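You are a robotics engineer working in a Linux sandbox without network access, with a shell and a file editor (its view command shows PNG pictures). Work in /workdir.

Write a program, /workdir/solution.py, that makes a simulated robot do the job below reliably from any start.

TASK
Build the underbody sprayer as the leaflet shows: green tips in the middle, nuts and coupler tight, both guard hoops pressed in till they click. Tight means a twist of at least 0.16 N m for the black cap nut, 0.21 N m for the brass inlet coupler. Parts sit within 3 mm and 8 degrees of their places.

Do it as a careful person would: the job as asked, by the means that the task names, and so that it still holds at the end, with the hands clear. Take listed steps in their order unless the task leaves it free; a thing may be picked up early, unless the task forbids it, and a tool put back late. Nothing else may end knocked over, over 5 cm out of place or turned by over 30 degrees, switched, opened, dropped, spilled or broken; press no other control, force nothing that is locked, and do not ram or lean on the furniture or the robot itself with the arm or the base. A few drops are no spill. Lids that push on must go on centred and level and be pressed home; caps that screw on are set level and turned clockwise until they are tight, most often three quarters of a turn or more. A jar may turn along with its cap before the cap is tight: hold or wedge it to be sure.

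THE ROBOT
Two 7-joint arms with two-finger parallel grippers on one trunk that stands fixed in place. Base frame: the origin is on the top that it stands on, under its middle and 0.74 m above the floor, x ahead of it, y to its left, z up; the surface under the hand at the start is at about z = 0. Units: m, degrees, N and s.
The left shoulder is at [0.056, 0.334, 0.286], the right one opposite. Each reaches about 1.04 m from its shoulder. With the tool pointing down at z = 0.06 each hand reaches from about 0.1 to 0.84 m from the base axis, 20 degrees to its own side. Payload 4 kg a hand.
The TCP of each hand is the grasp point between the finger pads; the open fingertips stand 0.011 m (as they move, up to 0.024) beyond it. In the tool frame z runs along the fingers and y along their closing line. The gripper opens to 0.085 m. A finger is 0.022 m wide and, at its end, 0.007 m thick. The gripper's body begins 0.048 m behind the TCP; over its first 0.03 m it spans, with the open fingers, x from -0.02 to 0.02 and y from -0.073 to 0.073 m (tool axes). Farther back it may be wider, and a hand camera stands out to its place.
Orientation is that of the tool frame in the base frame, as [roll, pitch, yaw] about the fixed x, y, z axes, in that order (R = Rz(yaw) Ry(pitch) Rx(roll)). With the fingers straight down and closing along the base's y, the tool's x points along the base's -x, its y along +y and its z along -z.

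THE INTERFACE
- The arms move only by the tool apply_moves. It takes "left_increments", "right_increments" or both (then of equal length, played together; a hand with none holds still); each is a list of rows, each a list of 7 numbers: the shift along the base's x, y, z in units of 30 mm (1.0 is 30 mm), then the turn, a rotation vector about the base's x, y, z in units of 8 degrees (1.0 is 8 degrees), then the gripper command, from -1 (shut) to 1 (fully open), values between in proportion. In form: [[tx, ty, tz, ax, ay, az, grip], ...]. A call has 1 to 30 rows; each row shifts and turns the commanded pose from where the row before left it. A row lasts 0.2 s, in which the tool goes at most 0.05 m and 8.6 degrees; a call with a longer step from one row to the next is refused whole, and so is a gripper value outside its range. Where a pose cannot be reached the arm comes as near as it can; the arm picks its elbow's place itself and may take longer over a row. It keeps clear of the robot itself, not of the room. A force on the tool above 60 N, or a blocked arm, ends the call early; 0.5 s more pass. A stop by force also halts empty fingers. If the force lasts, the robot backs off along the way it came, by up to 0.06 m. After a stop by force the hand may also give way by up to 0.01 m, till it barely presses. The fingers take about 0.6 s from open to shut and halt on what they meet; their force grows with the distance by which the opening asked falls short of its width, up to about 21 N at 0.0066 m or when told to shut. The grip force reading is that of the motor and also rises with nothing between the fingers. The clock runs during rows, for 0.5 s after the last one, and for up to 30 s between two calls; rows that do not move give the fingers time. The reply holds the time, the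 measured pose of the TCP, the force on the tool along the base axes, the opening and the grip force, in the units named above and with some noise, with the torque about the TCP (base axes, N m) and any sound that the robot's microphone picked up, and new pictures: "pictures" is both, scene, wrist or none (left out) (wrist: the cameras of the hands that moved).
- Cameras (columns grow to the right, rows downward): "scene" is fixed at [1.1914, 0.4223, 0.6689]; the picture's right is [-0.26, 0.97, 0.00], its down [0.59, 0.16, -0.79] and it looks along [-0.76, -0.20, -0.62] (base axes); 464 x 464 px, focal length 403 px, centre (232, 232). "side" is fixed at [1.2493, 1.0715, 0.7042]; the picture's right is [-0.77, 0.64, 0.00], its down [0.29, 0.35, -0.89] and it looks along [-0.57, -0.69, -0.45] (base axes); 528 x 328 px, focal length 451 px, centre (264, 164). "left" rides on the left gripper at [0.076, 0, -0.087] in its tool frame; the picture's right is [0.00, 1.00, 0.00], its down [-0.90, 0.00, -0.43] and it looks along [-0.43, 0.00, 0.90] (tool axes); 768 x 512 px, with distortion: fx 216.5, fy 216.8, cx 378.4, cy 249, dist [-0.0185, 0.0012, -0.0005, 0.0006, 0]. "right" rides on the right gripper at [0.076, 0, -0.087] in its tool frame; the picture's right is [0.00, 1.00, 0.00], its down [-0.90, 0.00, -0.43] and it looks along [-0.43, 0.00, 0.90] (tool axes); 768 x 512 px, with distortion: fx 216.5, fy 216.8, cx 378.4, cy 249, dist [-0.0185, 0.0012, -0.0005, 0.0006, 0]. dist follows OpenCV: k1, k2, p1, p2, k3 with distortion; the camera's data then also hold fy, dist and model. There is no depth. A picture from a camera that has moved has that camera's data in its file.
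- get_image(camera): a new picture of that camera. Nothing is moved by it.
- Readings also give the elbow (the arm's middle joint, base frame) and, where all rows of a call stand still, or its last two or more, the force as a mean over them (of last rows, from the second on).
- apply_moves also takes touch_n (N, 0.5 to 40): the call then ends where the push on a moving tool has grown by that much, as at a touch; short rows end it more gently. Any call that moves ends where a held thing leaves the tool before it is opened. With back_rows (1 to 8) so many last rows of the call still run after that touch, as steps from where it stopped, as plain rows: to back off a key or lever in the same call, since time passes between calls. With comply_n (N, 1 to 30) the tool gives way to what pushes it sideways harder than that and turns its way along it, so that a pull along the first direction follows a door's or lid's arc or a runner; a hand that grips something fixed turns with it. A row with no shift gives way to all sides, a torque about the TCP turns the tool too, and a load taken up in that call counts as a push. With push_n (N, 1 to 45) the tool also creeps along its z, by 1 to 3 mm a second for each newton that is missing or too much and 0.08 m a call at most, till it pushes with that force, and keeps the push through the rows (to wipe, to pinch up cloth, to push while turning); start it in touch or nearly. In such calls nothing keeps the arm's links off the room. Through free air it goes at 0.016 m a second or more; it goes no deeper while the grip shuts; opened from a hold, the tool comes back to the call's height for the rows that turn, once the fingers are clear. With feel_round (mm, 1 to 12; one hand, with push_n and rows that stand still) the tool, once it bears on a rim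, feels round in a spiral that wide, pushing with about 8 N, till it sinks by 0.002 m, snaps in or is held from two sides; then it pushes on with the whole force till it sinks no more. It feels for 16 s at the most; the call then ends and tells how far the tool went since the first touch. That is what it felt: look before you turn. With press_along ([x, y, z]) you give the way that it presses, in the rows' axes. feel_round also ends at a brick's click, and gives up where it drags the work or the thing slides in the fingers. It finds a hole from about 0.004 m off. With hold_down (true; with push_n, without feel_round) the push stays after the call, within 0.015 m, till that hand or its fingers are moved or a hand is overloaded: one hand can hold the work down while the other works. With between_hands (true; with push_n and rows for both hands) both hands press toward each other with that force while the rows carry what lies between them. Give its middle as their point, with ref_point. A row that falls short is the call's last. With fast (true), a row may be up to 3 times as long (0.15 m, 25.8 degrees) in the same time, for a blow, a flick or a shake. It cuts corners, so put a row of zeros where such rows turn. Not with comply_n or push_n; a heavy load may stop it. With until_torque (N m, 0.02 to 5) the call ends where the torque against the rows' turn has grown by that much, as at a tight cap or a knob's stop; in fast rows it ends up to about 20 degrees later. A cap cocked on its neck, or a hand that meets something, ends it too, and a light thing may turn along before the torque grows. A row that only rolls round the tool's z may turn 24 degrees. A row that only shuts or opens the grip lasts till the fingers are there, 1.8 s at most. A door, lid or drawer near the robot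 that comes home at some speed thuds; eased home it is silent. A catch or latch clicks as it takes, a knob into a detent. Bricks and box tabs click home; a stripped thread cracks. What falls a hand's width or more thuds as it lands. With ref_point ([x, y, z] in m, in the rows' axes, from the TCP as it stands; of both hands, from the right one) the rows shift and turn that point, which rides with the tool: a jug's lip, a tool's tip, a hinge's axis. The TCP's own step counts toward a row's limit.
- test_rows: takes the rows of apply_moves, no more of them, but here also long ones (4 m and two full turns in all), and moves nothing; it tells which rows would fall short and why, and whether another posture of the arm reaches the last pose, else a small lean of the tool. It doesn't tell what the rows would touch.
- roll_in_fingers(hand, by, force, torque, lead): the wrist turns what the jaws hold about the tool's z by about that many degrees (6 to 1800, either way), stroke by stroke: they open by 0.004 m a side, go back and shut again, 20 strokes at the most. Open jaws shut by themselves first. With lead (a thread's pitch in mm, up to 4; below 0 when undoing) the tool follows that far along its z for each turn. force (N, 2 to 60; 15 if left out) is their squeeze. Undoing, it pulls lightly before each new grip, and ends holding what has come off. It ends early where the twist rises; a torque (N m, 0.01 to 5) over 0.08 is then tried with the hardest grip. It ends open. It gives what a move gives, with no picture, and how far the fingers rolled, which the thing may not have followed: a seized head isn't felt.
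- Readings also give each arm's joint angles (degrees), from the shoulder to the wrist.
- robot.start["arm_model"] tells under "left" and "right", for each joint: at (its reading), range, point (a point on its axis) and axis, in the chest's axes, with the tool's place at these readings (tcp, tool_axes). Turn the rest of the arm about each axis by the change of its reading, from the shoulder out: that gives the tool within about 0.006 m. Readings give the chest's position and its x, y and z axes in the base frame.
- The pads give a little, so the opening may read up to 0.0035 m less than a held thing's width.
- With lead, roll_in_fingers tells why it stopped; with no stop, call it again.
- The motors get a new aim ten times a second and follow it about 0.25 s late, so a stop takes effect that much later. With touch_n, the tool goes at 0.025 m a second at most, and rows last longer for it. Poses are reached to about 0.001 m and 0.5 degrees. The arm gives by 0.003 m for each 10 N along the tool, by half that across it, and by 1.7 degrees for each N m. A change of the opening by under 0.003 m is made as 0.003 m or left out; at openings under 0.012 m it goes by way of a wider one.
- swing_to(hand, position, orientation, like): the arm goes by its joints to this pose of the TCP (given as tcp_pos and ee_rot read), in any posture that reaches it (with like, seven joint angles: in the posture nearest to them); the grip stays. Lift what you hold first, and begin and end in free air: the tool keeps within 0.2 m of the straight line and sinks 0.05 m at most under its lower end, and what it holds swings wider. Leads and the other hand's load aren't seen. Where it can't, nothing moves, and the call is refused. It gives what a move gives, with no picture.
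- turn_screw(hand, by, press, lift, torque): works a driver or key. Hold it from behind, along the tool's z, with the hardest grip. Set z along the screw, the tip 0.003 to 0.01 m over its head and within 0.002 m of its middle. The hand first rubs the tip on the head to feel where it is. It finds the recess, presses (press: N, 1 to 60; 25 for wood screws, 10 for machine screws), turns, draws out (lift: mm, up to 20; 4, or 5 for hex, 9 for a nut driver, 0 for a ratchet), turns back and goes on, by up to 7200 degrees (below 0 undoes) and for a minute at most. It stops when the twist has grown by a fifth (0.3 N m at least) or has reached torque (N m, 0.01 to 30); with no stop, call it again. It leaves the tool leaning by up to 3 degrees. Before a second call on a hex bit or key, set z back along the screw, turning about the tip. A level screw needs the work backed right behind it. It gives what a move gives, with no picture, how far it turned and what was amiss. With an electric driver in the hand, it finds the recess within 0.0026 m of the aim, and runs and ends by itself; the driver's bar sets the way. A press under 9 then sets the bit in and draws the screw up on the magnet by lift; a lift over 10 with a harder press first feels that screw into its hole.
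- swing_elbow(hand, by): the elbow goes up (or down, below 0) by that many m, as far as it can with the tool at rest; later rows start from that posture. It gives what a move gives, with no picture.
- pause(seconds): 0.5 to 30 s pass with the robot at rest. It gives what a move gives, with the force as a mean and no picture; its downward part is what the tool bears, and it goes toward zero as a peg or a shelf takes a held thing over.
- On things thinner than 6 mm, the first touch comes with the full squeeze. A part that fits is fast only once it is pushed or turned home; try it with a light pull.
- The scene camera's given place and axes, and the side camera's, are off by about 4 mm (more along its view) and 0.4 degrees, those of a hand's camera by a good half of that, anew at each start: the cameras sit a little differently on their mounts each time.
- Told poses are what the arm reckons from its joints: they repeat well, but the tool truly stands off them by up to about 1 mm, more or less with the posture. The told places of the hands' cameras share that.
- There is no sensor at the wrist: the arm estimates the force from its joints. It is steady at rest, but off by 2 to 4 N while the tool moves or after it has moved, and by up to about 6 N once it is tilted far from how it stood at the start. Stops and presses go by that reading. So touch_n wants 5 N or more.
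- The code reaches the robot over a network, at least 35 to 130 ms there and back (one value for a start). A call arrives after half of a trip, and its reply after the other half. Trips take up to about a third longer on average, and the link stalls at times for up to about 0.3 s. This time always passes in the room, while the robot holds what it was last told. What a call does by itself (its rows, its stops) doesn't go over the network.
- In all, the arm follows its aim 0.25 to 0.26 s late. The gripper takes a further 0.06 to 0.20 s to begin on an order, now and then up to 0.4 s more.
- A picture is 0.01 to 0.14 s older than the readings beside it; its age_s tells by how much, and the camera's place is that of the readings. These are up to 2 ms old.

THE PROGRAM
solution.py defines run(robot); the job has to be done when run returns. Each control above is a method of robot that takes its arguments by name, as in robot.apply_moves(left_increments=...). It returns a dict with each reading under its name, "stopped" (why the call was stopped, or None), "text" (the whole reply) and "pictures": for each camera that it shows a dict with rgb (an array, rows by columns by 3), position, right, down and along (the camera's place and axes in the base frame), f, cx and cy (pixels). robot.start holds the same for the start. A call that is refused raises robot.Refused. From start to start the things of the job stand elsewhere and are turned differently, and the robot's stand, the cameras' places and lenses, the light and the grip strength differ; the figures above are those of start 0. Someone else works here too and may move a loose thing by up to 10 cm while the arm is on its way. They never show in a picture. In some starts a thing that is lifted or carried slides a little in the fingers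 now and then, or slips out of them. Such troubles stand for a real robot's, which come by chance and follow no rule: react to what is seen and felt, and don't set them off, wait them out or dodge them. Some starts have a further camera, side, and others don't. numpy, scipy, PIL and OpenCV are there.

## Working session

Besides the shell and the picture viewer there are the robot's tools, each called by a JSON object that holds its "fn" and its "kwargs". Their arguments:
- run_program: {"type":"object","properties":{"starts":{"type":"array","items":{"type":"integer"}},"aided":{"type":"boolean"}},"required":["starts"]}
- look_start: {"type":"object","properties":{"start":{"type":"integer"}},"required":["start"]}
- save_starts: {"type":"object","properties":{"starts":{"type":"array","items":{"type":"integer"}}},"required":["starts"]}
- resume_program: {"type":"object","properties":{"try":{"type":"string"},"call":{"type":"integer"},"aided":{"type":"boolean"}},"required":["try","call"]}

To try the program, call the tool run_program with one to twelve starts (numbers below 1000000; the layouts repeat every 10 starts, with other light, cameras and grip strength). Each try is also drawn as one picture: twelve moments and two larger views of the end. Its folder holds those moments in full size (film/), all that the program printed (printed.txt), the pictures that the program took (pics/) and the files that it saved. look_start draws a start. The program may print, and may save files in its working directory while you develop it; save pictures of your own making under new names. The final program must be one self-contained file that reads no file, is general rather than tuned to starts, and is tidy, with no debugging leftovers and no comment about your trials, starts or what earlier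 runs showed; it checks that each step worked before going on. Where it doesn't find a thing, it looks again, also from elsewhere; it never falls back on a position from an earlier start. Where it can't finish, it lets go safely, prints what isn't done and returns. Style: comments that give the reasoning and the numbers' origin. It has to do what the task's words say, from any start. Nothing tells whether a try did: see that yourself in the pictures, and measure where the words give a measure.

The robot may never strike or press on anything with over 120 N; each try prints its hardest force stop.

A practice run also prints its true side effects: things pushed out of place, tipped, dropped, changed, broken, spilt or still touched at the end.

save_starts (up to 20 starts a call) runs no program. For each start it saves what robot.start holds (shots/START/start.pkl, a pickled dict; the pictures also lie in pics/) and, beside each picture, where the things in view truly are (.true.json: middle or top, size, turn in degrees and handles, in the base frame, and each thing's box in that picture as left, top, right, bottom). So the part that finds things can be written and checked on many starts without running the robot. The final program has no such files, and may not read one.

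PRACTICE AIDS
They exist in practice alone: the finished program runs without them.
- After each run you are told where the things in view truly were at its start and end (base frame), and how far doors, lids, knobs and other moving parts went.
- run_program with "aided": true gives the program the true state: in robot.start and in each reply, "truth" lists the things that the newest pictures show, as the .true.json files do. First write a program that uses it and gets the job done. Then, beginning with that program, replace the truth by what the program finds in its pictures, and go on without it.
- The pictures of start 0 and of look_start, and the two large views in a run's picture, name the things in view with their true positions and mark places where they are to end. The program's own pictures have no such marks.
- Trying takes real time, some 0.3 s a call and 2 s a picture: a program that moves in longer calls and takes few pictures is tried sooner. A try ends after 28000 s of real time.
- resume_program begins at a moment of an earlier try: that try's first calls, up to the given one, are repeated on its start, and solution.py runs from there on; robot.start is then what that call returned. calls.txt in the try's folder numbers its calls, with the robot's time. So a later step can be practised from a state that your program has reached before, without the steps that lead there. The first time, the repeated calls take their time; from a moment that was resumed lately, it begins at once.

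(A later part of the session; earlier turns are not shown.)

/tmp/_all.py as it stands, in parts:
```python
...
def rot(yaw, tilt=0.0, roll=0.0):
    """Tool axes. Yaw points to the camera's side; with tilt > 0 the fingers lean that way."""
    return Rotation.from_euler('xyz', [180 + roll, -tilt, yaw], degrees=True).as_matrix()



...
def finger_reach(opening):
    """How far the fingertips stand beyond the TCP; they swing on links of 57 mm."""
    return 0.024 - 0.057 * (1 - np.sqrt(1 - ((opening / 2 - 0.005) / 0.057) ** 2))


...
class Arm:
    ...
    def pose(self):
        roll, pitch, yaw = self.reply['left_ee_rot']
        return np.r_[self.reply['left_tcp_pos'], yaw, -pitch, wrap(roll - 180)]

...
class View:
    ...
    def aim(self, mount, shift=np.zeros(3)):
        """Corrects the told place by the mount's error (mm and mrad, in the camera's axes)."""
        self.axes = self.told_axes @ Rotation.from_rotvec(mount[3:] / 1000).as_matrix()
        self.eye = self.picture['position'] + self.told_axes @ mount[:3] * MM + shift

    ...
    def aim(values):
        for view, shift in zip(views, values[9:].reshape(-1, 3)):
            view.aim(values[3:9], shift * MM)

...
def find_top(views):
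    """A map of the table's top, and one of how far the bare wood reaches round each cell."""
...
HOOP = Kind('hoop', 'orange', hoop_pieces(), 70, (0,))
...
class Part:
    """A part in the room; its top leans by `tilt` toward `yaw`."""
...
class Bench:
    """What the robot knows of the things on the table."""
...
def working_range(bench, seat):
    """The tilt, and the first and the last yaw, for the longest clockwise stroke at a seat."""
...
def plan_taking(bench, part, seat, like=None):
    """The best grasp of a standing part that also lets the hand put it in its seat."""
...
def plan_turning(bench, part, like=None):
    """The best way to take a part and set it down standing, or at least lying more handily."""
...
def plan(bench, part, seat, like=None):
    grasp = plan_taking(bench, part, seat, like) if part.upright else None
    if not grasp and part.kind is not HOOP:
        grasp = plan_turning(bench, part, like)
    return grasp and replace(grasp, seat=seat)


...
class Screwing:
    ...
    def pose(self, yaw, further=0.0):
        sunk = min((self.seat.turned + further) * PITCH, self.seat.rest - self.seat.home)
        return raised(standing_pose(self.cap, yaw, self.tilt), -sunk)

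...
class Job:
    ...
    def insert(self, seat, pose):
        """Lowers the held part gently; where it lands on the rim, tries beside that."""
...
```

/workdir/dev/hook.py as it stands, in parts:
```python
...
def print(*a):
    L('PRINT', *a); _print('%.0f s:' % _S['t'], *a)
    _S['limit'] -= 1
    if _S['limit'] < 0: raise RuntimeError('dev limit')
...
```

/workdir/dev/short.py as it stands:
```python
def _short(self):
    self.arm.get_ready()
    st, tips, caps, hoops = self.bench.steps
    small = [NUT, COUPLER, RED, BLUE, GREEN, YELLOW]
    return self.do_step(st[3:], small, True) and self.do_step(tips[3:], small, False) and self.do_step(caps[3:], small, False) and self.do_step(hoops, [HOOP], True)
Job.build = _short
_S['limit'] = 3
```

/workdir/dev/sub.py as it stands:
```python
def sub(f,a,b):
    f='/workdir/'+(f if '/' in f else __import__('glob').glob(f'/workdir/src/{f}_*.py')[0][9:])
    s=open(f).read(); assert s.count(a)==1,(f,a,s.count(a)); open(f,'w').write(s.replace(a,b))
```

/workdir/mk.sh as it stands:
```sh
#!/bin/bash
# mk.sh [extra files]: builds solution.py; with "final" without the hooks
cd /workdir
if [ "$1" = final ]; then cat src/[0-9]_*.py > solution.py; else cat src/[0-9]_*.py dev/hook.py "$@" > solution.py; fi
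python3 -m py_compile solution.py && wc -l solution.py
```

```bash
cd /workdir; cp -r src /tmp/src_before_hoop; cat dev/sub.py; python3 - <<'E'
import sys
sys.path.insert(0,'dev')
from sub import sub
sub('6','''HOVER = 0.045   # the hand comes straight down from this much higher
TILTS = (0, 7, -7, 14, -14, 21, -21, 28)

# Standing parts: the width gripped, the fingertips' height over the base, and how much higher
# they must be for each unit of slope. That clears rings, the tray's rim and a tip's flange.
# A hoop is taken deep in the fingers, where it does not slide when pressed.
STANDING = {'strainer': (0.0186, 0.023, 0.003), 'tip': (0.0125, 0.0123, 0.007),
            'nut': (0.032, 0.009, 0.011), 'coupler': (0.032, 0.009, 0.011),
            'hoop': (0.010, 0.066, 0.0)}
''','''HOVER = 0.045   # the hand comes straight down from this much higher

# Standing parts: the width gripped, the fingertips' height over the base, and how much higher
# they must be for each unit of slope. That clears rings, the tray's rim and a tip's flange.
STANDING = {'strainer': (0.0186, 0.023, 0.003), 'tip': (0.0125, 0.0123, 0.007),
            'nut': (0.032, 0.009, 0.011), 'coupler': (0.032, 0.009, 0.011),
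            'hoop': (0.010, 0.093, 0.0)}
HOOP_DEPTH = 0.027   # the fingertips go on past a hoop's top bar, so that it sits deep and firm


def tilts_for(kind):
    """A hoop's seat can be so near the shoulder that only a hand that leans far gets there."""
    return sorted(range(-42, 50, 7) if kind is HOOP else range(-21, 29, 7), key=abs)
''')
sub('6','''    return np.r_[tips - finger_reach(width) * rot(yaw, tilt)[:, 2], yaw, tilt, 0]''','''    back = finger_reach(width) - HOOP_DEPTH * (part.kind is HOOP)
    return np.r_[tips - back * rot(yaw, tilt)[:, 2], yaw, tilt, 0]''')
sub('6','''    for tilt in TILTS:
        yaws = seat''','''    for tilt in tilts_for(seat.kind):
        yaws = seat''')
sub('6','''    for tilt in TILTS:
        if not seat''','''    for tilt in tilts_for(part.kind):
        if not seat''')
E
cat > dev/t_fuzz2.py <<'E'
exec(open('dev/lib.py').read())
for dx in 0,-.1:
 for turn in -28,-20,-10,0,10,20:
    print('stand',dx,'yaw',turn)
    for x in .38,.39,.40,.42:
        row=[]
        for y in .07,.13,.19,.22,.25,.28,.30:
            b=Bench(); b.bar=np.array([x+dx,y,turn]); b.tray=np.array([.72+dx,.17,0]); b.leaflet=np.array([.31+dx,min(y-.2,-0.013),180+turn/2]); bad=''
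            for seat in b.seats[:-2]: seat.filled=seat.done=True
            seat=b.seats[-2]; 
            try: t,a,l=working_range(b,seat); bad='%d/%d'%(t,a)
            except Trouble: bad='X'
            for hx in .09,.14:
                h=Part(HOOP,np.array([hx+dx,.17,.074]),5.); b.loose=[h]
                g=plan_taking(b,h,seat)
                bad+=' '+('X' if not g else '%d(%.0f)'%(g.pose[4],g.cost))
            row.append('%-24s'%bad)
        print('   x',x,' '.join(row),flush=True)
E
python3 dev/t_fuzz2.py
```

```text
def sub(f,a,b):
    f='/workdir/'+(f if '/' in f else __import__('glob').glob(f'/workdir/src/{f}_*.py')[0][9:])
    s=open(f).read(); assert s.count(a)==1,(f,a,s.count(a)); open(f,'w').write(s.replace(a,b))
stand 0 yaw -28
   x 0.38 0/-118 -14(1) -14(1)     14/62 -14(1) -14(1)      -28/62 -28(2) -28(2)     -28/62 -28(2) -28(2)     -21/62 -21(1) -21(1)     -21/62 -21(1) -21(1)     -14/62 -14(1) -14(1)    
   x 0.39 0/-118 -14(1) -14(1)     7/62 -14(1) -14(1)       -28/62 -28(2) -28(2)     -21/62 -21(1) -21(1)     -21/62 -21(1) -21(1)     -14/62 -14(1) -14(1)     -14/62 -14(1) -14(1)    
   x 0.4 0/-118 -14(1) -14(1)     0/-118 -14(1) -14(1)     -21/62 -21(1) -21(1)     -21/62 -21(1) -21(1)     -14/62 -14(1) -14(1)     -14/62 -14(1) -14(1)     -14/62 -14(1) -14(1)    
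   x 0.42 0/-118 -14(1) -14(1)     0/-118 -14(1) -14(1)     7/-118 -14(1) -14(1)     7/-118 -14(1) -14(1)     -7/62 -14(1) -14(1)      -7/62 -14(1) -14(1)      -7/62 -14(1) -14(1)     
stand 0 yaw -20
   x 0.38 0/-110 -14(1) -14(1)     -7/-110 -14(1) -14(1)    -28/-110 -28(2) -28(2)   -42/70 -42(3) -42(3)     -35/70 -35(2) -35(2)     -28/70 -28(2) -28(2)     -21/70 -21(1) -21(1)    
   x 0.39 0/-110 -14(1) -14(1)     0/-110 -14(1) -14(1)     -28/-110 -28(2) -28(2)   -35/70 -35(2) -35(2)     -28/70 -28(2) -28(2)     -28/70 -28(2) -28(2)     -21/70 -21(1) -21(1)    
   x 0.4 0/-110 -14(1) -14(1)     0/-110 -14(1) -14(1)     -21/-110 -21(1) -21(1)   -35/70 -35(2) -35(2)     -28/70 -28(2) -28(2)     -21/70 -21(1) -21(1)     -21/70 -21(1) -21(1)    
   x 0.42 0/-110 -14(1) -14(1)     0/-110 -14(1) -14(1)     14/70 -14(1) -14(1)      -21/70 -21(1) -21(1)     -21/70 -21(1) -21(1)     -14/70 -14(1) -14(1)     -14/70 -14(1) -14(1)    
stand 0 yaw -10
   x 0.38 0/-100 -14(1) -14(1)     0/-100 -14(1) -14(1)     -14/-100 -14(1) -14(1)   -21/-100 -21(1) -21(1)   -35/-100 -35(2) -35(2)   -42/80 -42(3) -42(3)     -42/80 -42(3) -42(3)    
   x 0.39 0/-100 -14(1) -14(1)     0/-100 -14(1) -14(1)     -14/-100 -14(1) -14(1)   -21/-100 -21(1) -21(1)   -35/-100 -35(2) -35(2)   -42/80 -42(3) -42(3)     -35/80 -35(2) -35(2)    
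   x 0.4 0/-100 -14(1) -14(1)     0/-100 -14(1) -14(1)     -7/-100 -14(1) -14(1)    -21/-100 -21(1) -21(1)   -28/-100 -28(2) -28(2)   -35/80 -35(2) -35(2)     -35/80 -35(2) -35(2)    
   x 0.42 0/-100 -14(1) -14(1)     0/-100 -14(1) -14(1)     7/80 -14(1) -14(1)       -14/-100 -14(1) -14(1)   -21/-100 -21(1) -21(1)   -28/80 -28(2) -28(2)     -28/80 -28(2) -28(2)    
stand 0 yaw 0
   x 0.38 0/-90 -14(1) -14(1)      0/-90 -14(1) -14(1)      -7/-90 -14(1) -14(1)     -14/-90 -14(1) -14(1)    -21/-90 -21(1) -21(1)    -28/-90 -28(2) -28(2)    -35/-90 -35(2) -35(2)   
   x 0.39 0/-90 -14(1) -14(1)      0/-90 -14(1) -14(1)      -7/-90 -14(1) -14(1)     -14/-90 -14(1) -14(1)    -21/-90 -21(1) -21(1)    -28/-90 -28(2) -28(2)    -35/-90 -35(2) -35(2)   
   x 0.4 0/-90 -14(1) -14(1)      0/-90 -14(1) -14(1)      0/-90 -14(1) -14(1)      -7/-90 -14(1) -14(1)     -14/-90 -14(1) -14(1)    -21/-90 -21(1) -21(1)    -28/-90 -28(2) -28(2)   
   x 0.42 0/-90 -14(1) -14(1)      0/-90 -14(1) -14(1)      0/-90 -14(1) -14(1)      -7/-90 -14(1) -14(1)     -7/-90 -14(1) -14(1)     -14/-90 -14(1) -14(1)    -21/-90 -21(1) -21(1)   
stand 0 yaw 10
   x 0.38 0/-80 -14(1) -14(1)      0/-80 -14(1) -14(1)      0/-80 -14(1) -14(1)      -7/-80 -14(1) -14(1)     -14/-80 -14(1) -14(1)    -14/-80 -14(1) -14(1)    -21/-80 -21(1) -21(1)   
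   x 0.39 0/-80 -14(1) -14(1)      0/-80 -14(1) -14(1)      0/-80 -14(1) -14(1)      -7/-80 -14(1) -14(1)     -7/-80 -14(1) -14(1)     -14/-80 -14(1) -14(1)    -21/-80 -21(1) -21(1)   
   x 0.4 0/-80 -14(1) -14(1)      0/-80 -14(1) -14(1)      0/-80 -14(1) -14(1)      0/-80 -14(1) -14(1)      -7/-80 -14(1) -14(1)     -14/-80 -14(1) -14(1)    -14/-80 -14(1) -14(1)   
   x 0.42 0/-80 -14(1) -14(1)      0/-80 -14(1) -14(1)      0/-80 -14(1) -14(1)      0/-80 -14(1) -14(1)      0/-80 -14(1) -14(1)      -7/-80 -14(1) -14(1)     -14/-80 -14(1) -14(1)   
stand 0 yaw 20
   x 0.38 0/-70 -14(1) -14(1)      0/-70 -14(1) -14(1)      0/-70 -14(1) -14(1)      0/-70 -14(1) -14(1)      -7/-70 -14(1) -14(1)     -7/-70 -14(1) -14(1)     -14/-70 -14(1) -14(1)   
   x 0.39 0/-70 -14(1) -14(1)      0/-70 -14(1) -14(1)      0/-70 -14(1) -14(1)      0/-70 -14(1) -14(1)      0/-70 -14(1) -14(1)      -7/-70 -14(1) -14(1)     -7/-70 -14(1) -14(1)    
   x 0.4 0/-70 -14(1) -14(1)      0/-70 -14(1) -14(1)      0/-70 -14(1) -14(1)      0/-70 -14(1) -14(1)      0/-70 -14(1) -14(1)      -7/-70 -14(1) -14(1)     -7/-70 -14(1) -14(1)    
   x 0.42 0/-70 -14(1) -14(1)      0/-70 -14(1) -14(1)      0/-70 -14(1) -14(1)      0/-70 -14(1) -14(1)      0/-70 -14(1) -14(1)      0/-70 -14(1) -14(1)      -7/-70 -14(1) -14(1)    
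stand -0.1 yaw -28
   x 0.38 -7/-118 -14(1) -14(1)    -28/-118 -28(821) -28(159) X X X                    X X X                    X X X                    X X X                    X X X                   
   x 0.39 -7/-118 -14(1) -14(1)    -28/-118 -28(821) -28(159) X X X                    X X X                    X X X                    X X X                    -35/62 -42(1245) -35(204)
   x 0.4 -7/-118 -14(1) -14(1)    -28/-118 -28(821) -28(159) X X X                    X X X                    X X X                    -35/62 -42(1245) -35(204) -35/62 -42(1245) -35(204)
   x 0.42 -7/-118 -14(1) -14(1)    -28/-118 -28(821) -28(159) X X X                    X X X                    -42/62 -42(1245) -42(262) -35/62 -42(1245) -35(204) -28/62 -28(821) -28(159)
stand -0.1 yaw -20
   x 0.38 -7/-110 -14(1) -14(1)    -21/-110 -21(139) -21(10) -35/-110 -35(1469) -35(204) X X X                    X X X                    X X X                    X X X                   
   x 0.39 -7/-110 -14(1) -14(1)    -21/-110 -21(139) -21(10) -35/-110 -35(1469) -35(204) X X X                    X X X                    X X X                    X X X                   
   x 0.4 0/-110 -14(1) -14(1)     -21/-110 -21(139) -21(10) -35/-110 -42(1245) -35(204) X X X                    X X X                    X X X                    X X X                   
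   x 0.42 0/-110 -14(1) -14(1)     -14/-110 -14(1) -14(1)   -35/-110 -42(1245) -35(204) X X X                    X X X                    -42/70 -42(1245) -42(262) -42/70 -42(1245) -42(262)
stand -0.1 yaw -10
   x 0.38 0/-100 X X               -14/-100 -14(1) -14(1)   -28/-100 -28(821) -28(159) -35/-100 -35(1469) -35(204) X X X                    X X X                    X X X                   
   x 0.39 0/-100 -14(1) -14(1)     -14/-100 -14(1) -14(1)   -28/-100 -28(821) -28(159) -35/-100 -42(1245) -35(204) X X X                    X X X                    X X X                   
   x 0.4 0/-100 -14(1) -14(1)     -7/-100 -14(1) -14(1)    -28/-100 -28(821) -28(159) -35/-100 -42(1245) -35(204) X X X                    X X X                    X X X                   
   x 0.42 0/-100 -14(1) -14(1)     -7/-100 -14(1) -14(1)    -21/-100 -21(139) -21(10) -35/-100 -42(1245) -35(204) -42/-100 -42(1245) -42(262) X X X                    X X X                   
stand -0.1 yaw 0
   x 0.38 0/-90 -14(1) -14(1)      -7/-90 -14(1) -14(1)     -14/-90 -14(1) -14(1)    -21/-90 -21(139) -21(10) -35/-90 -42(1245) -35(204) X X X                    X X X                   
   x 0.39 0/-90 -14(1) -14(1)      -7/-90 -14(1) -14(1)     -14/-90 -14(1) -14(1)    -21/-90 -21(139) -21(10) -35/-90 -42(1245) -35(204) X X X                    X X X                   
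   x 0.4 0/-90 -14(1) -14(1)      -7/-90 -14(1) -14(1)     -14/-90 -14(1) -14(1)    -21/-90 -21(139) -21(10) -28/-90 -28(821) -28(159) X X X                    X X X                   
   x 0.42 0/-90 -14(1) -14(1)      0/-90 -14(1) -14(1)      -14/-90 -14(1) -14(1)    -21/-90 -21(139) -21(10) -28/-90 -28(821) -28(159) -35/-90 -42(1245) -35(204) -42/-90 -42(1245) -42(262)
stand -0.1 yaw 10
   x 0.38 0/-80 -14(1) -14(1)      0/-80 -14(1) -14(1)      -7/-80 -14(1) -14(1)     -14/-80 -14(1) -14(1)    -21/-80 -21(139) -21(10) -28/-80 -28(821) -28(159) X X X                   
   x 0.39 0/-80 -14(1) -14(1)      0/-80 -14(1) -14(1)      -7/-80 -14(1) -14(1)     -14/-80 -14(1) -14(1)    -21/-80 -21(139) -21(10) -28/-80 -28(821) -28(159) X X X                   
   x 0.4 0/-80 -14(1) -14(1)      0/-80 -14(1) -14(1)      -7/-80 -14(1) -14(1)     -14/-80 -14(1) -14(1)    -21/-80 -21(139) -21(10) -28/-80 -28(821) -28(159) -35/-80 -42(1245) -35(204)
   x 0.42 0/-80 -14(1) -14(1)      0/-80 -14(1) -14(1)      -7/-80 -14(1) -14(1)     -14/-80 -14(1) -14(1)    -21/-80 -21(139) -21(10) -28/-80 -28(821) -28(159) -35/-80 -42(1245) -35(204)
stand -0.1 yaw 20
   x 0.38 0/-70 -14(1) -14(1)      0/-70 -14(1) -14(1)      -7/-70 -14(1) -14(1)     -7/-70 -14(1) -14(1)     -14/-70 -14(1) -14(1)    -21/-70 -21(139) -21(10) -28/-70 -28(821) -28(159)
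   x 0.39 0/-70 -14(1) -14(1)      0/-70 -14(1) -14(1)      -7/-70 -14(1) -14(1)     -7/-70 -14(1) -14(1)     -14/-70 -14(1) -14(1)    -21/-70 -21(139) -21(10) -28/-70 -28(821) -28(159)
   x 0.4 0/-70 -14(1) -14(1)      0/-70 -14(1) -14(1)      0/-70 -14(1) -14(1)      -7/-70 -14(1) -14(1)     -14/-70 -14(1) -14(1)    -21/-70 -21(139) -21(10) -28/-70 -28(821) -28(159)
   x 0.42 0/-70 -14(1) -14(1)      0/-70 -14(1) -14(1)      0/-70 -14(1) -14(1)      -7/-70 -14(1) -14(1)     -14/-70 -14(1) -14(1)    -21/-70 -21(139) -21(10) -21/-70 -21(139) -21(10)
```

```bash
cd /workdir; cat runs/01[358]*/log.txt | grep -E "REPLAN|TAKE" | sed -E 's/.*(TAKE|REPLAN) ([a-z]+ [a-z]+).*tilt (-?[0-9]+) score.* cost ([0-9.]+).*/\4 \1 \2 \3/' | sort -rn | head -30; grep -n "get_image\|swing" runs/018_start58/calls.txt | tail -22; grep -n "DONE\|TAKE orange" runs/018_start58/log.txt | tail -6; grep -A3 "DONE" runs/018_start58/log.txt | tail -14 | cut -c1-200
```

```text
12.0 TAKE blue strainer 83
12.0 TAKE blue strainer 83
12.0 REPLAN blue strainer 83
12.0 REPLAN blue strainer 83
12.0 REPLAN blue strainer 83
12.0 REPLAN blue strainer 83
11.6 TAKE blue strainer 80
11.6 REPLAN blue strainer 80
11.4 REPLAN blue strainer 80
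10.4 TAKE yellow tip 180
10.4 TAKE yellow tip 180
10.4 REPLAN yellow tip 180
10.4 REPLAN yellow tip 180
9.7 TAKE brass coupler 90
9.7 REPLAN brass coupler 90
9.7 REPLAN brass coupler 90
9.5 TAKE green tip 105
9.5 REPLAN green tip 105
9.5 REPLAN green tip 105
9.4 REPLAN brass coupler 90
9.2 TAKE brass coupler 90
9.2 REPLAN brass coupler 90
9.0 TAKE brass coupler 90
9.0 REPLAN brass coupler 90
9.0 REPLAN brass coupler 90
9.0 REPLAN brass coupler 90
9.0 REPLAN brass coupler 90
8.9 TAKE brass coupler 90
8.9 TAKE brass coupler 90
8.9 TAKE brass coupler 90
652:652 1075.4 s get_image
654:654 1077.1 s get_image
660:660 1088.7 s get_image
667:667 1100.5 s get_image
723:723 1187.2 s swing_to
725:725 1190.4 s get_image
727:727 1195.2 s get_image
729:729 1198.1 s get_image
731:731 1202.0 s get_image
733:733 1203.6 s get_image
735:735 1206.2 s get_image
737:737 1210.1 s get_image
739:739 1211.8 s get_image
745:745 1225.0 s get_image
752:752 1236.3 s get_image
761:761 1254.0 s get_image
763:763 1258.8 s get_image
765:765 1261.6 s get_image
767:767 1266.0 s get_image
769:769 1267.9 s get_image
775:775 1280.1 s get_image
782:782 1292.0 s get_image
882:1001.8 DONE black nut (-132, -12) turned 1197
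1014:1182.7 DONE brass coupler (0, 46) turned 1145
1033:1206.0 TAKE orange hoop [88.1 142.2 74.0] yaw 171 tilt 0 score 0.78 pose [87.6 139.3 93.8 -99.0 -7.0 0.0] open 20.0 cost 0.5 for (178, 0)
1066:1249.2 DONE orange hoop (178, 0) turned 0
1076:1261.5 TAKE orange hoop [137.7 133.7 74.0] yaw 171 tilt 0 score 0.73 pose [136.8 128.0 93.3 -99.3 -14.0 0.0] open 20.0 cost 1.0 for (-178, 0)
1109:1304.4 DONE orange hoop (-178, 0) turned 0
1182.7 DONE brass coupler (0, 46) turned 1145
1184.3   #722 apply 5  p [429.5 298.6 329.0 9.5 0.2 0.1] F [-1.2, -1.3, 0.3] Mz -0.09 w 40.0 J [44, 10, 47, 94, -7, 79, -5] ez 0.70  
1187.2   #723 swing 0 {'hand': 'left', 'position': [0.35, 0.22, 0.33], 'orientation': [180, 0, 0], 'like': [20, 2, 0, 102, 0, 76, -20]} p [349.7 219.5 329.9 0.0 -0.1 -0.1] F [0.7, 0.0, -1.6] Mz -0.01 
1190.3   #724 apply 12  p [439.0 269.5 203.1 -75.1 0.2 0.2] F [0.2, 0.8, -1.3] Mz 0.06 w 85.3 J [12, 17, 4, 107, -2, 56, 68] ez 0.69  
--
1249.2 DONE orange hoop (178, 0) turned 0
1253.8   #760 apply 20  p [383.0 277.6 202.4 -75.1 -0.3 0.1] F [-2.0, -0.2, 0.9] Mz -0.1 w 85.3 J [1, 11, -10, 116, 3, 53, 63] ez 0.70  
1253.8 VIEW 112
1258.7   #762 apply 20  p [383.4 266.4 202.6 65.1 -0.0 -0.1] F [-1.7, -0.7, -0.5] Mz 0.0 w 85.3 J [19, 10, 9, 116, -2, 53, -74] ez 0.70  
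--
1304.4 DONE orange hoop (-178, 0) turned 0
1306.4   #790 apply 7  p [252.1 335.2 236.9 66.0 -13.8 -0.2] F [-2.6, 1.5, -0.8] Mz 0.04 w 29.6 J [-12, -5, 6, 127, -11, 67, -43] ez 0.70  
1307.5   #791 apply 2  p [252.1 335.6 299.4 65.7 -13.8 0.2] F [-2.0, 0.0, -1.4] Mz -0.03 w 29.6 J [-12, -9, 5, 118, -10, 81, -46] ez 0.70  
1307.5 PRINT The sprayer is built.
```

```bash
cd /workdir; ls dev /tmp/*.py; cat /tmp/short.py
```

```text
/tmp/_all.py
/tmp/a.py
/tmp/a2.py
/tmp/b.py
/tmp/e.py
/tmp/e1.py
/tmp/e2.py
/tmp/e3.py
/tmp/e4.py
/tmp/e5.py
/tmp/e6.py
/tmp/exp.py
/tmp/short.py
/tmp/t.py
/tmp/t2.py
/tmp/tips.py

dev:
a_arm_old.py
ba.py
col.py
e1.py
e2.py
e3.py
e4.py
e5.py
e6.py
fitbar.py
geo.py
hook.py
lg.sh
lib.py
lie.py
mont.py
mv.py
short.py
sub.py
t1.py
t2.py
t3.py
t_fuzz.py
t_fuzz2.py
t_plan.py
t_port.py
t_scores.py
t_tips.py
takes.py
tips.py
x_coupler.py
xlib.py
_adv = Job.advance
def _advance(job, seats):
    if _S['t'] > 95: raise RuntimeError('short')
    _adv(job, seats)
Job.advance = _advance
```

```bash
cd /workdir; python3 - <<'E'
import sys
sys.path.insert(0,'dev')
from sub import sub
sub('6','''def plan(bench, part, seat, like=None):
    grasp = plan_taking(bench, part, seat, like) if part.upright else None
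    if not grasp and part.kind is not HOOP:
        grasp = plan_turning(bench, part, like)
    return grasp and replace(grasp, seat=seat)
''','''def plan(bench, part, seat, like=None):
    """The best grasp, or None. At a cost of 40 the hand would cut some 8 mm into something."""
    grasp = plan_taking(bench, part, seat, like) if part.upright else None
    if not grasp and part.kind is not HOOP:
        grasp = plan_turning(bench, part, like)
    return replace(grasp, seat=seat) if grasp and grasp.cost < 40 else None
''')
sub('8','''        if any(grasps):
            return min(filter(None, grasps), key=lambda grasp: grasp.cost + 6 * bool(grasp.goal))
''','''        grasps = [grasp for grasp in grasps if grasp]
        if grasps and seats[0].kind is HOOP:   # the one with more room is kept for the near seat
            return min(grasps, key=lambda grasp: grasp.part.middle[0])
        if grasps:
            return min(grasps, key=lambda grasp: grasp.cost + 6 * bool(grasp.goal))
''')
E
cat > dev/x_hoops.py <<'E'
_init = Job.__init__
def _init2(job, robot):
    _init(job, robot)
    for s in job.bench.seats[:-2]: s.filled = s.done = True
Job.__init__ = _init2
_tf = tilts_for
def tilts_for(kind):
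    return FORCE if kind is HOOP and FORCE else _tf(kind)
E
echo "FORCE=[-42]" > /tmp/f.py; ./mk.sh dev/x_hoops.py /tmp/f.py; sed -n 718,724p runs/018_start58/calls.txt
```

```text
1752 solution.py
718 1176.9 s apply_moves
719 1179.3 s apply_moves
720 1181.0 s apply_moves
721 1182.7 s apply_moves
722 1184.3 s apply_moves
723 1187.2 s swing_to
724 1190.3 s apply_moves
```

{"fn": "resume_program", "kwargs": {"try": "018_start58", "call": 722}}

```text
start 58: the program ran to its end; ended at 1227 s after 24 calls; force stops 0; side effects: none; picture: runs/019_start58/film.png
truly, at the start (base frame, m): spray bar middle [0.405, 0.258, 0.039], turned -17.0 degrees; blue strainer middle [0.761, 0.297, 0.02], turned 65.0 degrees; yellow spray tip middle [0.722, 0.274, 0.016], turned -90.0 degrees; blue strainer middle [0.653, 0.32, 0.016], turned 69.0 degrees; green spray tip middle [0.713, 0.186, 0.012], turned 120.0 degrees; blue strainer middle [0.785, 0.0, 0.016], turned -60.0 degrees; green spray tip middle [0.746, 0.111, 0.015], turned -84.0 degrees; blue strainer middle [0.778, 0.118, 0.02], turned -90.0 degrees; yellow spray tip middle [0.707, 0.163, 0.015], turned 143.0 degrees; red strainer middle [0.758, 0.218, 0.02], turned 171.0 degrees; black cap nut middle [0.785, 0.342, 0.013], turned 6.0 degrees; black cap nut middle [0.666, 0.222, 0.017], turned -90.0 degrees; black cap nut middle [0.666, 0.17, 0.017], turned -90.0 degrees; black cap nut middle [0.666, 0.118, 0.017], turned -90.0 degrees; brass inlet coupler middle [0.653, 0.001, 0.016], turned 8.0 degrees; orange guard hoop middle [0.136, 0.134, 0.053], turned 170.0 degrees
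truly, at the end (base frame, m): spray bar middle [0.411, 0.256, 0.039], turned -24.0 degrees; blue strainer middle [0.448, 0.227, 0.07], turned 59.0 degrees; yellow spray tip middle [0.526, 0.191, 0.091], turned -109.0 degrees; blue strainer middle [0.526, 0.191, 0.07], turned 41.0 degrees; green spray tip middle [0.365, 0.265, 0.091], turned 149.0 degrees; blue strainer middle [0.286, 0.3, 0.071], turned -148.0 degrees; green spray tip middle [0.448, 0.227, 0.091], turned -83.0 degrees; blue strainer middle [0.364, 0.265, 0.07], turned -90.0 degrees; yellow spray tip middle [0.287, 0.3, 0.091], turned 55.0 degrees; red strainer middle [0.43, 0.297, 0.07], turned 162.0 degrees; black cap nut middle [0.286, 0.3, 0.081], turned -128.0 degrees; black cap nut middle [0.526, 0.191, 0.08], turned -124.0 degrees; black cap nut middle [0.364, 0.264, 0.08], turned -106.0 degrees; black cap nut middle [0.448, 0.226, 0.08], turned -106.0 degrees; brass inlet coupler middle [0.43, 0.298, 0.091], turned 63.0 degrees; orange guard hoop middle [0.136, 0.134, 0.053], turned 170.0 degrees
1205 s: Trying again: the bar is not clearly seen.
ecover
    self.survey(() if self.held else (HOOP,) if seats[0].kind is HOOP else SMALL)
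    ~~~~~~~~~~~^^^^^^^^^^^^^^^^^^^^^^^^^^^^^^^^^^^^^^^^^^^^^^^^^^^^^^^^^^^^^^^^^^
  File "solution.py", line 1700, in w
    r = f(*a, **k)
  File "solution.py", line 1369, in survey
    views += (self.view_hoops if HOOP in kinds else self.view_tray)(views, shift)
             ~~~~~~~~~~~~~~~~~~~~~~~~~~~~~~~~~~~~~~~~~~~~~~~~~~~~~~^^^^^^^^^^^^^^
  File "solution.py", line 1398, in view_hoops
    middle = np.r_[MAP.reshape(-1, 2)[(orange * self.bench.top).argmax()], 0] + shift
                                       ~~~~~~~^~~~~~~~~~~~~~~~
TypeError: unsupported operand type(s) for *: 'float' and 'NoneType'

wall 81 s, sim 1227 s, 10 pictures
```

```bash
cd /workdir; grep -m1 SURVEY runs/018_start58/log.txt; grep -m1 SURVEY runs/018_start57/log.txt; grep -m1 SURVEY runs/018_start50/log.txt; cat > dev/x_hoops.py <<'E'
_init = Job.__init__
def _init2(job, robot):
    _init(job, robot)
    for s in job.bench.seats[:-2]: s.filled = s.done = True
    _S['job'] = job
Job.__init__ = _init2
_rf = Bench.read_fixtures
def _rf2(bench, views):
    _S['job'].mount = np.array(MOUNT)
    for v in views: v.aim(np.array(MOUNT))
    _rf(bench, views)
    bench.top, bench.room = find_top(views)
Bench.read_fixtures = _rf2
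_tf = tilts_for
def tilts_for(kind):
    return FORCE if kind is HOOP and FORCE else _tf(kind)
E
cat > dev/mkh.sh <<'E'
#!/bin/bash
# mkh.sh RUN "[tilts]"
cd /workdir
M=$(grep -m1 SURVEY runs/$1/log.txt | sed -E 's/.*mount \[ *(.*)\]/\1/; s/ +$//; s/ +/,/g')
echo "FORCE=$2; MOUNT=[$M]" > /tmp/f.py; cat /tmp/f.py; ./mk.sh dev/x_hoops.py /tmp/f.py
E
chmod +x dev/mkh.sh; dev/mkh.sh 018_start58 "[-42]"
```

```text
  35.3 SURVEY bar [  0.4058   0.259  -16.9915] tray [0.7205 0.1716 0.0903] leaflet [   0.286   -0.028 -168.   ] mount [ 1.6602  1.8328  1.2265 -1.8832  1.289  -4.1756]
  34.8 SURVEY bar [   0.2946    0.1883 -173.8719] tray [0.6194 0.1701 0.0229] leaflet [   0.265   -0.061 -176.   ] mount [-0.1352  2.1066  1.0497 -0.9695 -0.7428 -1.234 ]
  34.4 SURVEY bar [   0.3889    0.2093 -180.4682] tray [0.7189 0.1696 0.1581] leaflet [   0.364   -0.067 -180.   ] mount [-0.3875  0.2356 -2.5808 -0.3527  0.3817 -0.5388]
FORCE=[-42]; MOUNT=[1.6602,1.8328,1.2265,-1.8832,1.289,-4.1756]
1760 solution.py
```

{"fn": "resume_program", "kwargs": {"try": "018_start58", "call": 722}}

```text
start 58: the program ran to its end; ended at 1560 s after 205 calls; force stops 0; side effects: none; picture: runs/020_start58/film.png
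truly, at the start (base frame, m): spray bar middle [0.405, 0.258, 0.039], turned -17.0 degrees; blue strainer middle [0.761, 0.297, 0.02], turned 65.0 degrees; yellow spray tip middle [0.722, 0.274, 0.016], turned -90.0 degrees; blue strainer middle [0.653, 0.32, 0.016], turned 69.0 degrees; green spray tip middle [0.713, 0.186, 0.012], turned 120.0 degrees; blue strainer middle [0.785, 0.0, 0.016], turned -60.0 degrees; green spray tip middle [0.746, 0.111, 0.015], turned -84.0 degrees; blue strainer middle [0.778, 0.118, 0.02], turned -90.0 degrees; yellow spray tip middle [0.707, 0.163, 0.015], turned 143.0 degrees; red strainer middle [0.758, 0.218, 0.02], turned 171.0 degrees; black cap nut middle [0.785, 0.342, 0.013], turned 6.0 degrees; black cap nut middle [0.666, 0.222, 0.017], turned -90.0 degrees; black cap nut middle [0.666, 0.17, 0.017], turned -90.0 degrees; black cap nut middle [0.666, 0.118, 0.017], turned -90.0 degrees; brass inlet coupler middle [0.653, 0.001, 0.016], turned 8.0 degrees; orange guard hoop middle [0.136, 0.134, 0.053], turned 170.0 degrees
truly, at the end (base frame, m): spray bar middle [0.411, 0.256, 0.039], turned -24.0 degrees; yellow spray tip middle [0.526, 0.192, 0.091], turned -109.0 degrees; green spray tip middle [0.365, 0.265, 0.091], turned 149.0 degrees; green spray tip middle [0.448, 0.227, 0.091], turned -83.0 degrees; yellow spray tip middle [0.287, 0.3, 0.091], turned 55.0 degrees; black cap nut middle [0.286, 0.3, 0.081], turned -128.0 degrees; black cap nut middle [0.526, 0.191, 0.08], turned -124.0 degrees; black cap nut middle [0.364, 0.264, 0.08], turned -106.0 degrees; black cap nut middle [0.448, 0.226, 0.08], turned -106.0 degrees; brass inlet coupler middle [0.43, 0.298, 0.091], turned 63.0 degrees; orange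 guard hoop middle [0.573, 0.183, 0.079], turned -24.0 degrees; orange guard hoop middle [0.087, 0.143, 0.053], turned 170.0 degrees; teal hoop tray middle [0.111, 0.138, 0.008], turned 170.0 degrees; sprayer leaflet middle [0.311, -0.119, 0.133], turned -168.0 degrees; garage door section middle [0.29, -0.576, 0.427], turned to -0.0 degrees (shut 0.0, open 95.0); teal towel middle [-0.12, 0.202, 0.019], its own corners [[-0.112, 0.186, 0.001], [-0.199, 0.14, 0.001], [-0.152, 0.185, 0.051], [-0.024, 0.3, 0.001]], 29% lying open
truly, parts that move: garage door section turns from 0 (shut) to 95 (open) degrees: -0 at the start, -0 to -0 on the way, -0 at the end
1278 s: Trying again: no orange hoop is found within reach.
1306 s: Trying again: no orange hoop is found within reach.
1333 s: Trying again: no orange hoop is found within reach.
1361 s: Trying again: no orange hoop is found within reach.
1388 s: Trying again: no orange hoop is found within reach.
1414 s: Trying again: no orange hoop is found within reach.
1447 s: Trying again: no orange hoop is found within reach.
1474 s: Trying again: no orange hoop is found within reach.
1501 s: Trying again: no orange hoop is found within reach.
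1533 s: Trying again: no orange hoop is found within reach.
1560 s: Trying again: no orange hoop is found within reach.
 next_grasp
    raise Trouble(f'no {seats[0].kind.name} is found within reach')
<run_path>.Trouble: no orange hoop is found within reach

During handling of the above exception, another exception occurred:

Traceback (most recent call last):
  File "solution.py", line 1740, in run
    _run(_Robot(robot))
    ~~~~^^^^^^^^^^^^^^^
  File "solution.py", line 1656, in run
    job.build()
    ~~~~~~~~~^^
  File "solution.py", line 1636, in build
    print(f'Trying again: {trouble}.')
    ~~~~~^^^^^^^^^^^^^^^^^^^^^^^^^^^^^
  File "solution.py", line 1677, in print
    if _S['limit'] < 0: raise RuntimeError('dev limit')
                        ^^^^^^^^^^^^^^^^^^^^^^^^^^^^^^^
RuntimeError: dev limit

wall 613 s, sim 1560 s, 86 pictures
```

```bash
cd /workdir; grep -v "^ *[0-9.]* *edges\|VIEW" runs/020_start58/log.txt | awk '$1+0>=1205 && $1+0<=1280' | sed -e 's/ apply//' -e "s/'//g" -e 's/  */ /g' | cut -c1-230
```

```text
1205.0 #12 10 p [415.1 257.2 196.6 0.1 5.2 0.2] F [-2.0, 0.0, 0.0] Mz -0.04 w 85.3 J [28, 12, 19, 116, -4, 47, -8] ez 0.70 
1205.0 best 160 [ 0.4118 0.2574 -24.3137] [] share 0.45
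1209.1 #14 12 p [177.9 234.2 233.1 -75.2 -7.1 0.0] F [-1.2, -0.3, 0.2] Mz -0.05 w 85.3 J [45, -12, 0, 132, 4, 66, 28] ez 0.70 
1210.7 #16 4 p [100.6 147.1 233.2 -89.9 -7.2 -0.2] F [-1.3, -0.3, 0.5] Mz -0.11 w 85.3 J [57, -6, -20, 127, 0, 66, 14] ez 0.70 
1213.3 #18 9 p [76.2 174.0 232.7 -30.1 -6.8 -0.2] F [-1.2, -0.6, -1.6] Mz 0.08 w 85.3 J [49, -13, -19, 132, -9, 66, -33] ez 0.69 
1213.3 SURVEY bar [ 0.4118 0.2574 -24.3137] tray [ 0.727 0.176 -178. ] leaflet [ 0.289 -0.025 -168. ] mount [ 1.6602 1.8328 1.2265 -1.8832 1.289 -4.1756]
1213.3 orange hoop [87.8 142.6 74.0] yaw 171 tilt 0 score 0.81
1213.3 orange hoop [137.6 134.0 74.0] yaw 170 tilt 0 score 0.83
1213.3 TAKE orange hoop [137.6 134.0 74.0] yaw 170 tilt 0 score 0.83 pose [138.0 136.0 94.8 -99.8 -42.0 0.0] open 20.0 cost 2.7 for (178, 0)
1217.3 #20 11 p [202.0 210.0 186.9 -99.8 -7.1 0.2] F [-2.7, -0.2, -0.3] Mz -0.13 w 40.3 J [48, -3, -1, 136, 7, 52, 46] ez 0.71 
1217.3 REPLAN orange hoop [137.5 133.5 74.0] yaw 170 tilt 0 score 0.83 pose [137.9 135.5 94.8 -99.5 -42.0 0.0] open 20.0 cost 2.7
1219.5 #22 6 p [137.7 135.8 139.9 -99.4 -42.2 0.1] F [-1.2, -0.2, 1.7] Mz -0.19 w 40.3 J [78, 34, -9, 114, 14, 74, 4] ez 0.63 
1219.5 identify orange hoop [137.4 133.1 74.0] yaw 170 tilt 0 score 0.87
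1221.2 #24 1 p [137.9 136.0 140.0 -99.4 -42.0 0.0] F [-1.2, -0.2, 1.7] Mz -0.19 w 20.3 J [77, 34, -9, 114, 14, 74, 4] ez 0.63 
1224.1 #25 11 {touch_n: 8} p [138.6 135.8 94.1 -99.4 -42.1 0.0] F [-1.0, -1.2, 0.0] Mz 0.0 w 20.3 J [78, 40, -8, 115, 16, 67, 2] ez 0.61 
1225.1 #26 1 p [138.6 135.7 94.1 -99.4 -42.1 0.0] F [-1.0, -1.2, 0.3] Mz -0.03 w 9.6 J [78, 40, -8, 115, 16, 67, 2] ez 0.61 
1227.3 #27 8 p [138.3 135.6 139.8 -99.4 -42.1 0.0] F [-1.3, -0.7, 1.9] Mz -0.31 w 9.6 J [77, 34, -9, 114, 14, 74, 4] ez 0.63 
1227.3 PUT orange hoop (178, 0)
1233.0 #28 25 p [503.4 157.7 215.7 20.5 -0.0 0.2] F [-1.4, 0.4, 0.6] Mz -0.04 w 9.6 J [36, 28, 23, 89, -12, 66, -31] ez 0.66 
1233.0 INHAND orange hoop shift 22.8 -0.6 -0.0 score 0.84 
1233.0 LOCATE orange hoop [573.9 183.9 102.0] yaw -24 tilt 0 score 0.00 off bar model -0.1 -0.2 0.0
1236.8 #30 14 p [573.5 181.7 154.5 65.6 -42.2 0.1] F [-2.5, 0.2, -1.2] Mz 0.3 w 9.6 J [4, 52, 17, 70, -47, 90, -43] ez 0.54 
1238.4 #31 5 {touch_n: 8} p [573.6 182.3 138.0 65.8 -42.1 0.1] F [-3.0, -0.6, -0.2] Mz 0.48 w 9.6 J [4, 54, 17, 70, -47, 88, -42] ez 0.53 
1242.3 #32 16 {touch_n: 6} p [573.5 181.7 120.8 65.9 -42.2 0.1] F [-5.4, -0.3, 0.8] Mz 0.38 w 9.6 J [4, 55, 16, 71, -48, 87, -40] ez 0.53 
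1242.3 INSERTED True above rest -1.3 nudge 0.6 -0.1
1243.3 #33 1 p [574.0 182.7 120.4 65.9 -42.2 0.0] F [-3.1, 0.4, -1.6] Mz 0.46 w 17.7 J [4, 55, 16, 71, -48, 87, -40] ez 0.53 
1244.9 #34 5 p [573.4 182.0 166.0 65.9 -42.0 -0.1] F [-1.2, -1.4, -2.3] Mz 0.11 w 17.7 J [4, 51, 17, 70, -47, 90, -44] ez 0.55 
1246.8 #35 6 p [584.5 85.8 214.7 65.8 -7.1 0.1] F [-1.8, -1.2, 0.6] Mz 0.1 w 17.7 J [36, 43, 31, 65, -28, 80, -72] ez 0.59 
1246.8 SEEN orange hoop [573.9 184.0 102.0] yaw -24 tilt 0 score 0.90
1248.7 #37 5 p [573.2 182.2 168.1 65.8 -42.0 -0.5] F [-2.7, 0.4, -1.9] Mz 0.4 w 25.5 J [4, 51, 17, 70, -47, 90, -44] ez 0.55 
1251.5 #38 11 {touch_n: 8} p [573.5 182.9 122.4 66.0 -41.9 -0.3] F [-2.4, -0.7, 0.1] Mz 0.37 w 25.5 J [4, 54, 17, 72, -48, 86, -40] ez 0.53 
1252.5 #39 1 p [573.4 182.9 122.3 65.9 -41.9 -0.3] F [-2.3, -0.8, 0.5] Mz 0.34 w 9.6 J [4, 54, 17, 72, -48, 86, -40] ez 0.53 
1256.5 #40 26 {touch_n: 30} p [573.1 182.8 121.0 65.6 -42.0 -0.6] F [-5.3, 1.0, 2.8] Mz 0.27 w 9.6 J [4, 54, 16, 72, -48, 86, -40] ez 0.53 STOP stopped in row 17 (left hand): the force on the tool changed by as much as was asked; 
1257.4 #41 1 p [573.1 182.8 121.0 66.1 -41.9 0.1] F [-5.4, 2.4, 3.1] Mz 0.2 w 9.6 J [4, 55, 16, 71, -48, 86, -41] ez 0.53 
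1258.8 #42 1 p [573.0 182.9 120.8 66.1 -41.9 0.1] F [-2.1, 0.4, 1.1] Mz 0.42 w 29.6 J [4, 55, 16, 71, -48, 86, -41] ez 0.53 
1260.5 #43 5 p [573.5 181.6 168.1 67.0 -42.0 0.7] F [-1.5, 0.1, -0.4] Mz 0.2 w 29.6 J [4, 51, 16, 69, -47, 90, -45] ez 0.55 
1260.5 DONE orange hoop (178, 0) turned 0
1266.5 #44 27 p [389.1 284.7 202.4 -74.7 0.1 0.2] F [-1.3, -0.1, 0.3] Mz -0.13 w 85.3 J [10, 11, 3, 116, -1, 53, 68] ez 0.70 
1271.3 #46 20 p [387.2 273.4 201.6 65.3 0.1 0.0] F [-2.3, 0.1, 0.8] Mz -0.02 w 85.3 J [30, 11, 24, 116, -6, 54, -68] ez 0.70 
1274.2 #48 10 p [392.2 279.0 196.2 -0.1 4.8 0.0] F [-1.9, 0.3, 0.7] Mz -0.01 w 85.3 J [22, 9, 14, 120, -2, 46, -6] ez 0.70 
1274.2 best 160 [ 0.4118 0.2578 -24.1689] [] share 0.37
1274.2 SURVEY bar [ 0.4118 0.2578 -24.1689] tray [ 0.727 0.176 -178. ] leaflet [ 0.289 -0.025 -168. ] mount [ 1.6602 1.8328 1.2265 -1.8832 1.289 -4.1756]
1274.2 orange hoop [87.8 142.6 74.0] yaw 171 tilt 0 score 0.81
1277.8 #50 10 p [259.9 232.0 214.2 66.2 -6.7 0.0] F [-0.9, 0.9, -0.6] Mz 0.0 w 85.3 J [30, -5, 12, 130, -7, 55, -80] ez 0.70 
1277.8 SEEN None
1277.8 PRINT Trying again: no orange hoop is found within reach.
```

View /workdir/runs/020_start58/film.png

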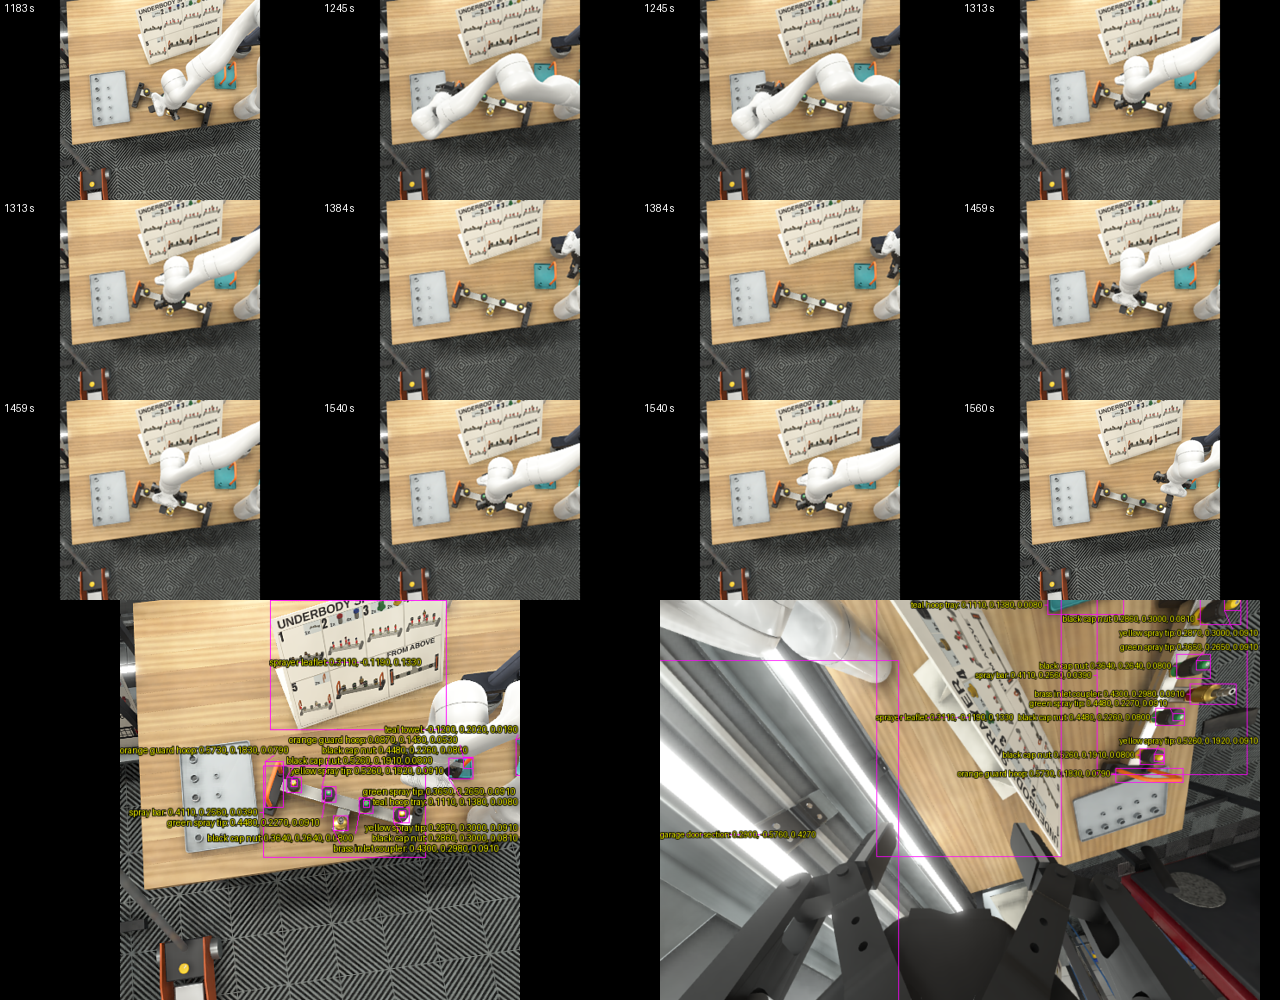

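```bash
cd /workdir; sed -i 's/return FORCE if kind is HOOP and FORCE else _tf(kind)/return FORCE if kind is HOOP and FORCE and any(s.done for s in _S["job"].bench.steps[-1]) else _tf(kind)/' dev/x_hoops.py; sed -i "s/^_tf = tilts_for/_S['limit'] = 2\n_tf = tilts_for/" dev/x_hoops.py; dev/mkh.sh 018_start58 "[-42]"
```

```text
FORCE=[-42]; MOUNT=[1.6602,1.8328,1.2265,-1.8832,1.289,-4.1756]
1761 solution.py
```

{"fn": "resume_program", "kwargs": {"try": "018_start58", "call": 722}}

```text
start 58: the program ran to its end; ended at 1319 s after 75 calls; force stops 0; side effects: none; picture: runs/021_start58/film.png
truly, at the start (base frame, m): spray bar middle [0.405, 0.258, 0.039], turned -17.0 degrees; blue strainer middle [0.761, 0.297, 0.02], turned 65.0 degrees; yellow spray tip middle [0.722, 0.274, 0.016], turned -90.0 degrees; blue strainer middle [0.653, 0.32, 0.016], turned 69.0 degrees; green spray tip middle [0.713, 0.186, 0.012], turned 120.0 degrees; blue strainer middle [0.785, 0.0, 0.016], turned -60.0 degrees; green spray tip middle [0.746, 0.111, 0.015], turned -84.0 degrees; blue strainer middle [0.778, 0.118, 0.02], turned -90.0 degrees; yellow spray tip middle [0.707, 0.163, 0.015], turned 143.0 degrees; red strainer middle [0.758, 0.218, 0.02], turned 171.0 degrees; black cap nut middle [0.785, 0.342, 0.013], turned 6.0 degrees; black cap nut middle [0.666, 0.222, 0.017], turned -90.0 degrees; black cap nut middle [0.666, 0.17, 0.017], turned -90.0 degrees; black cap nut middle [0.666, 0.118, 0.017], turned -90.0 degrees; brass inlet coupler middle [0.653, 0.001, 0.016], turned 8.0 degrees; orange guard hoop middle [0.136, 0.134, 0.053], turned 170.0 degrees
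truly, at the end (base frame, m): spray bar middle [0.412, 0.256, 0.039], turned -24.0 degrees; yellow spray tip middle [0.527, 0.191, 0.091], turned -109.0 degrees; green spray tip middle [0.366, 0.265, 0.091], turned 149.0 degrees; green spray tip middle [0.448, 0.227, 0.091], turned -83.0 degrees; yellow spray tip middle [0.287, 0.299, 0.091], turned 55.0 degrees; black cap nut middle [0.287, 0.299, 0.081], turned -128.0 degrees; black cap nut middle [0.527, 0.191, 0.08], turned -124.0 degrees; black cap nut middle [0.365, 0.264, 0.08], turned -106.0 degrees; black cap nut middle [0.449, 0.226, 0.08], turned -106.0 degrees; brass inlet coupler middle [0.431, 0.298, 0.091], turned 63.0 degrees; orange guard hoop middle [0.25, 0.329, 0.079], turned -24.0 degrees; orange guard hoop middle [0.574, 0.182, 0.079], turned -24.0 degrees; sprayer leaflet middle [0.311, -0.119, 0.133], turned -168.0 degrees; garage door section middle [0.29, -0.576, 0.427], turned to -0.0 degrees (shut 0.0, open 95.0); teal hoop tray middle [0.111, 0.138, 0.008], turned 170.0 degrees
truly, parts that move: garage door section turns from 0 (shut) to 95 (open) degrees: -0 at the start, -0 to -0 on the way, -0 at the end
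1319 s: The sprayer is built.
wall 238 s, sim 1319 s, 19 pictures
```

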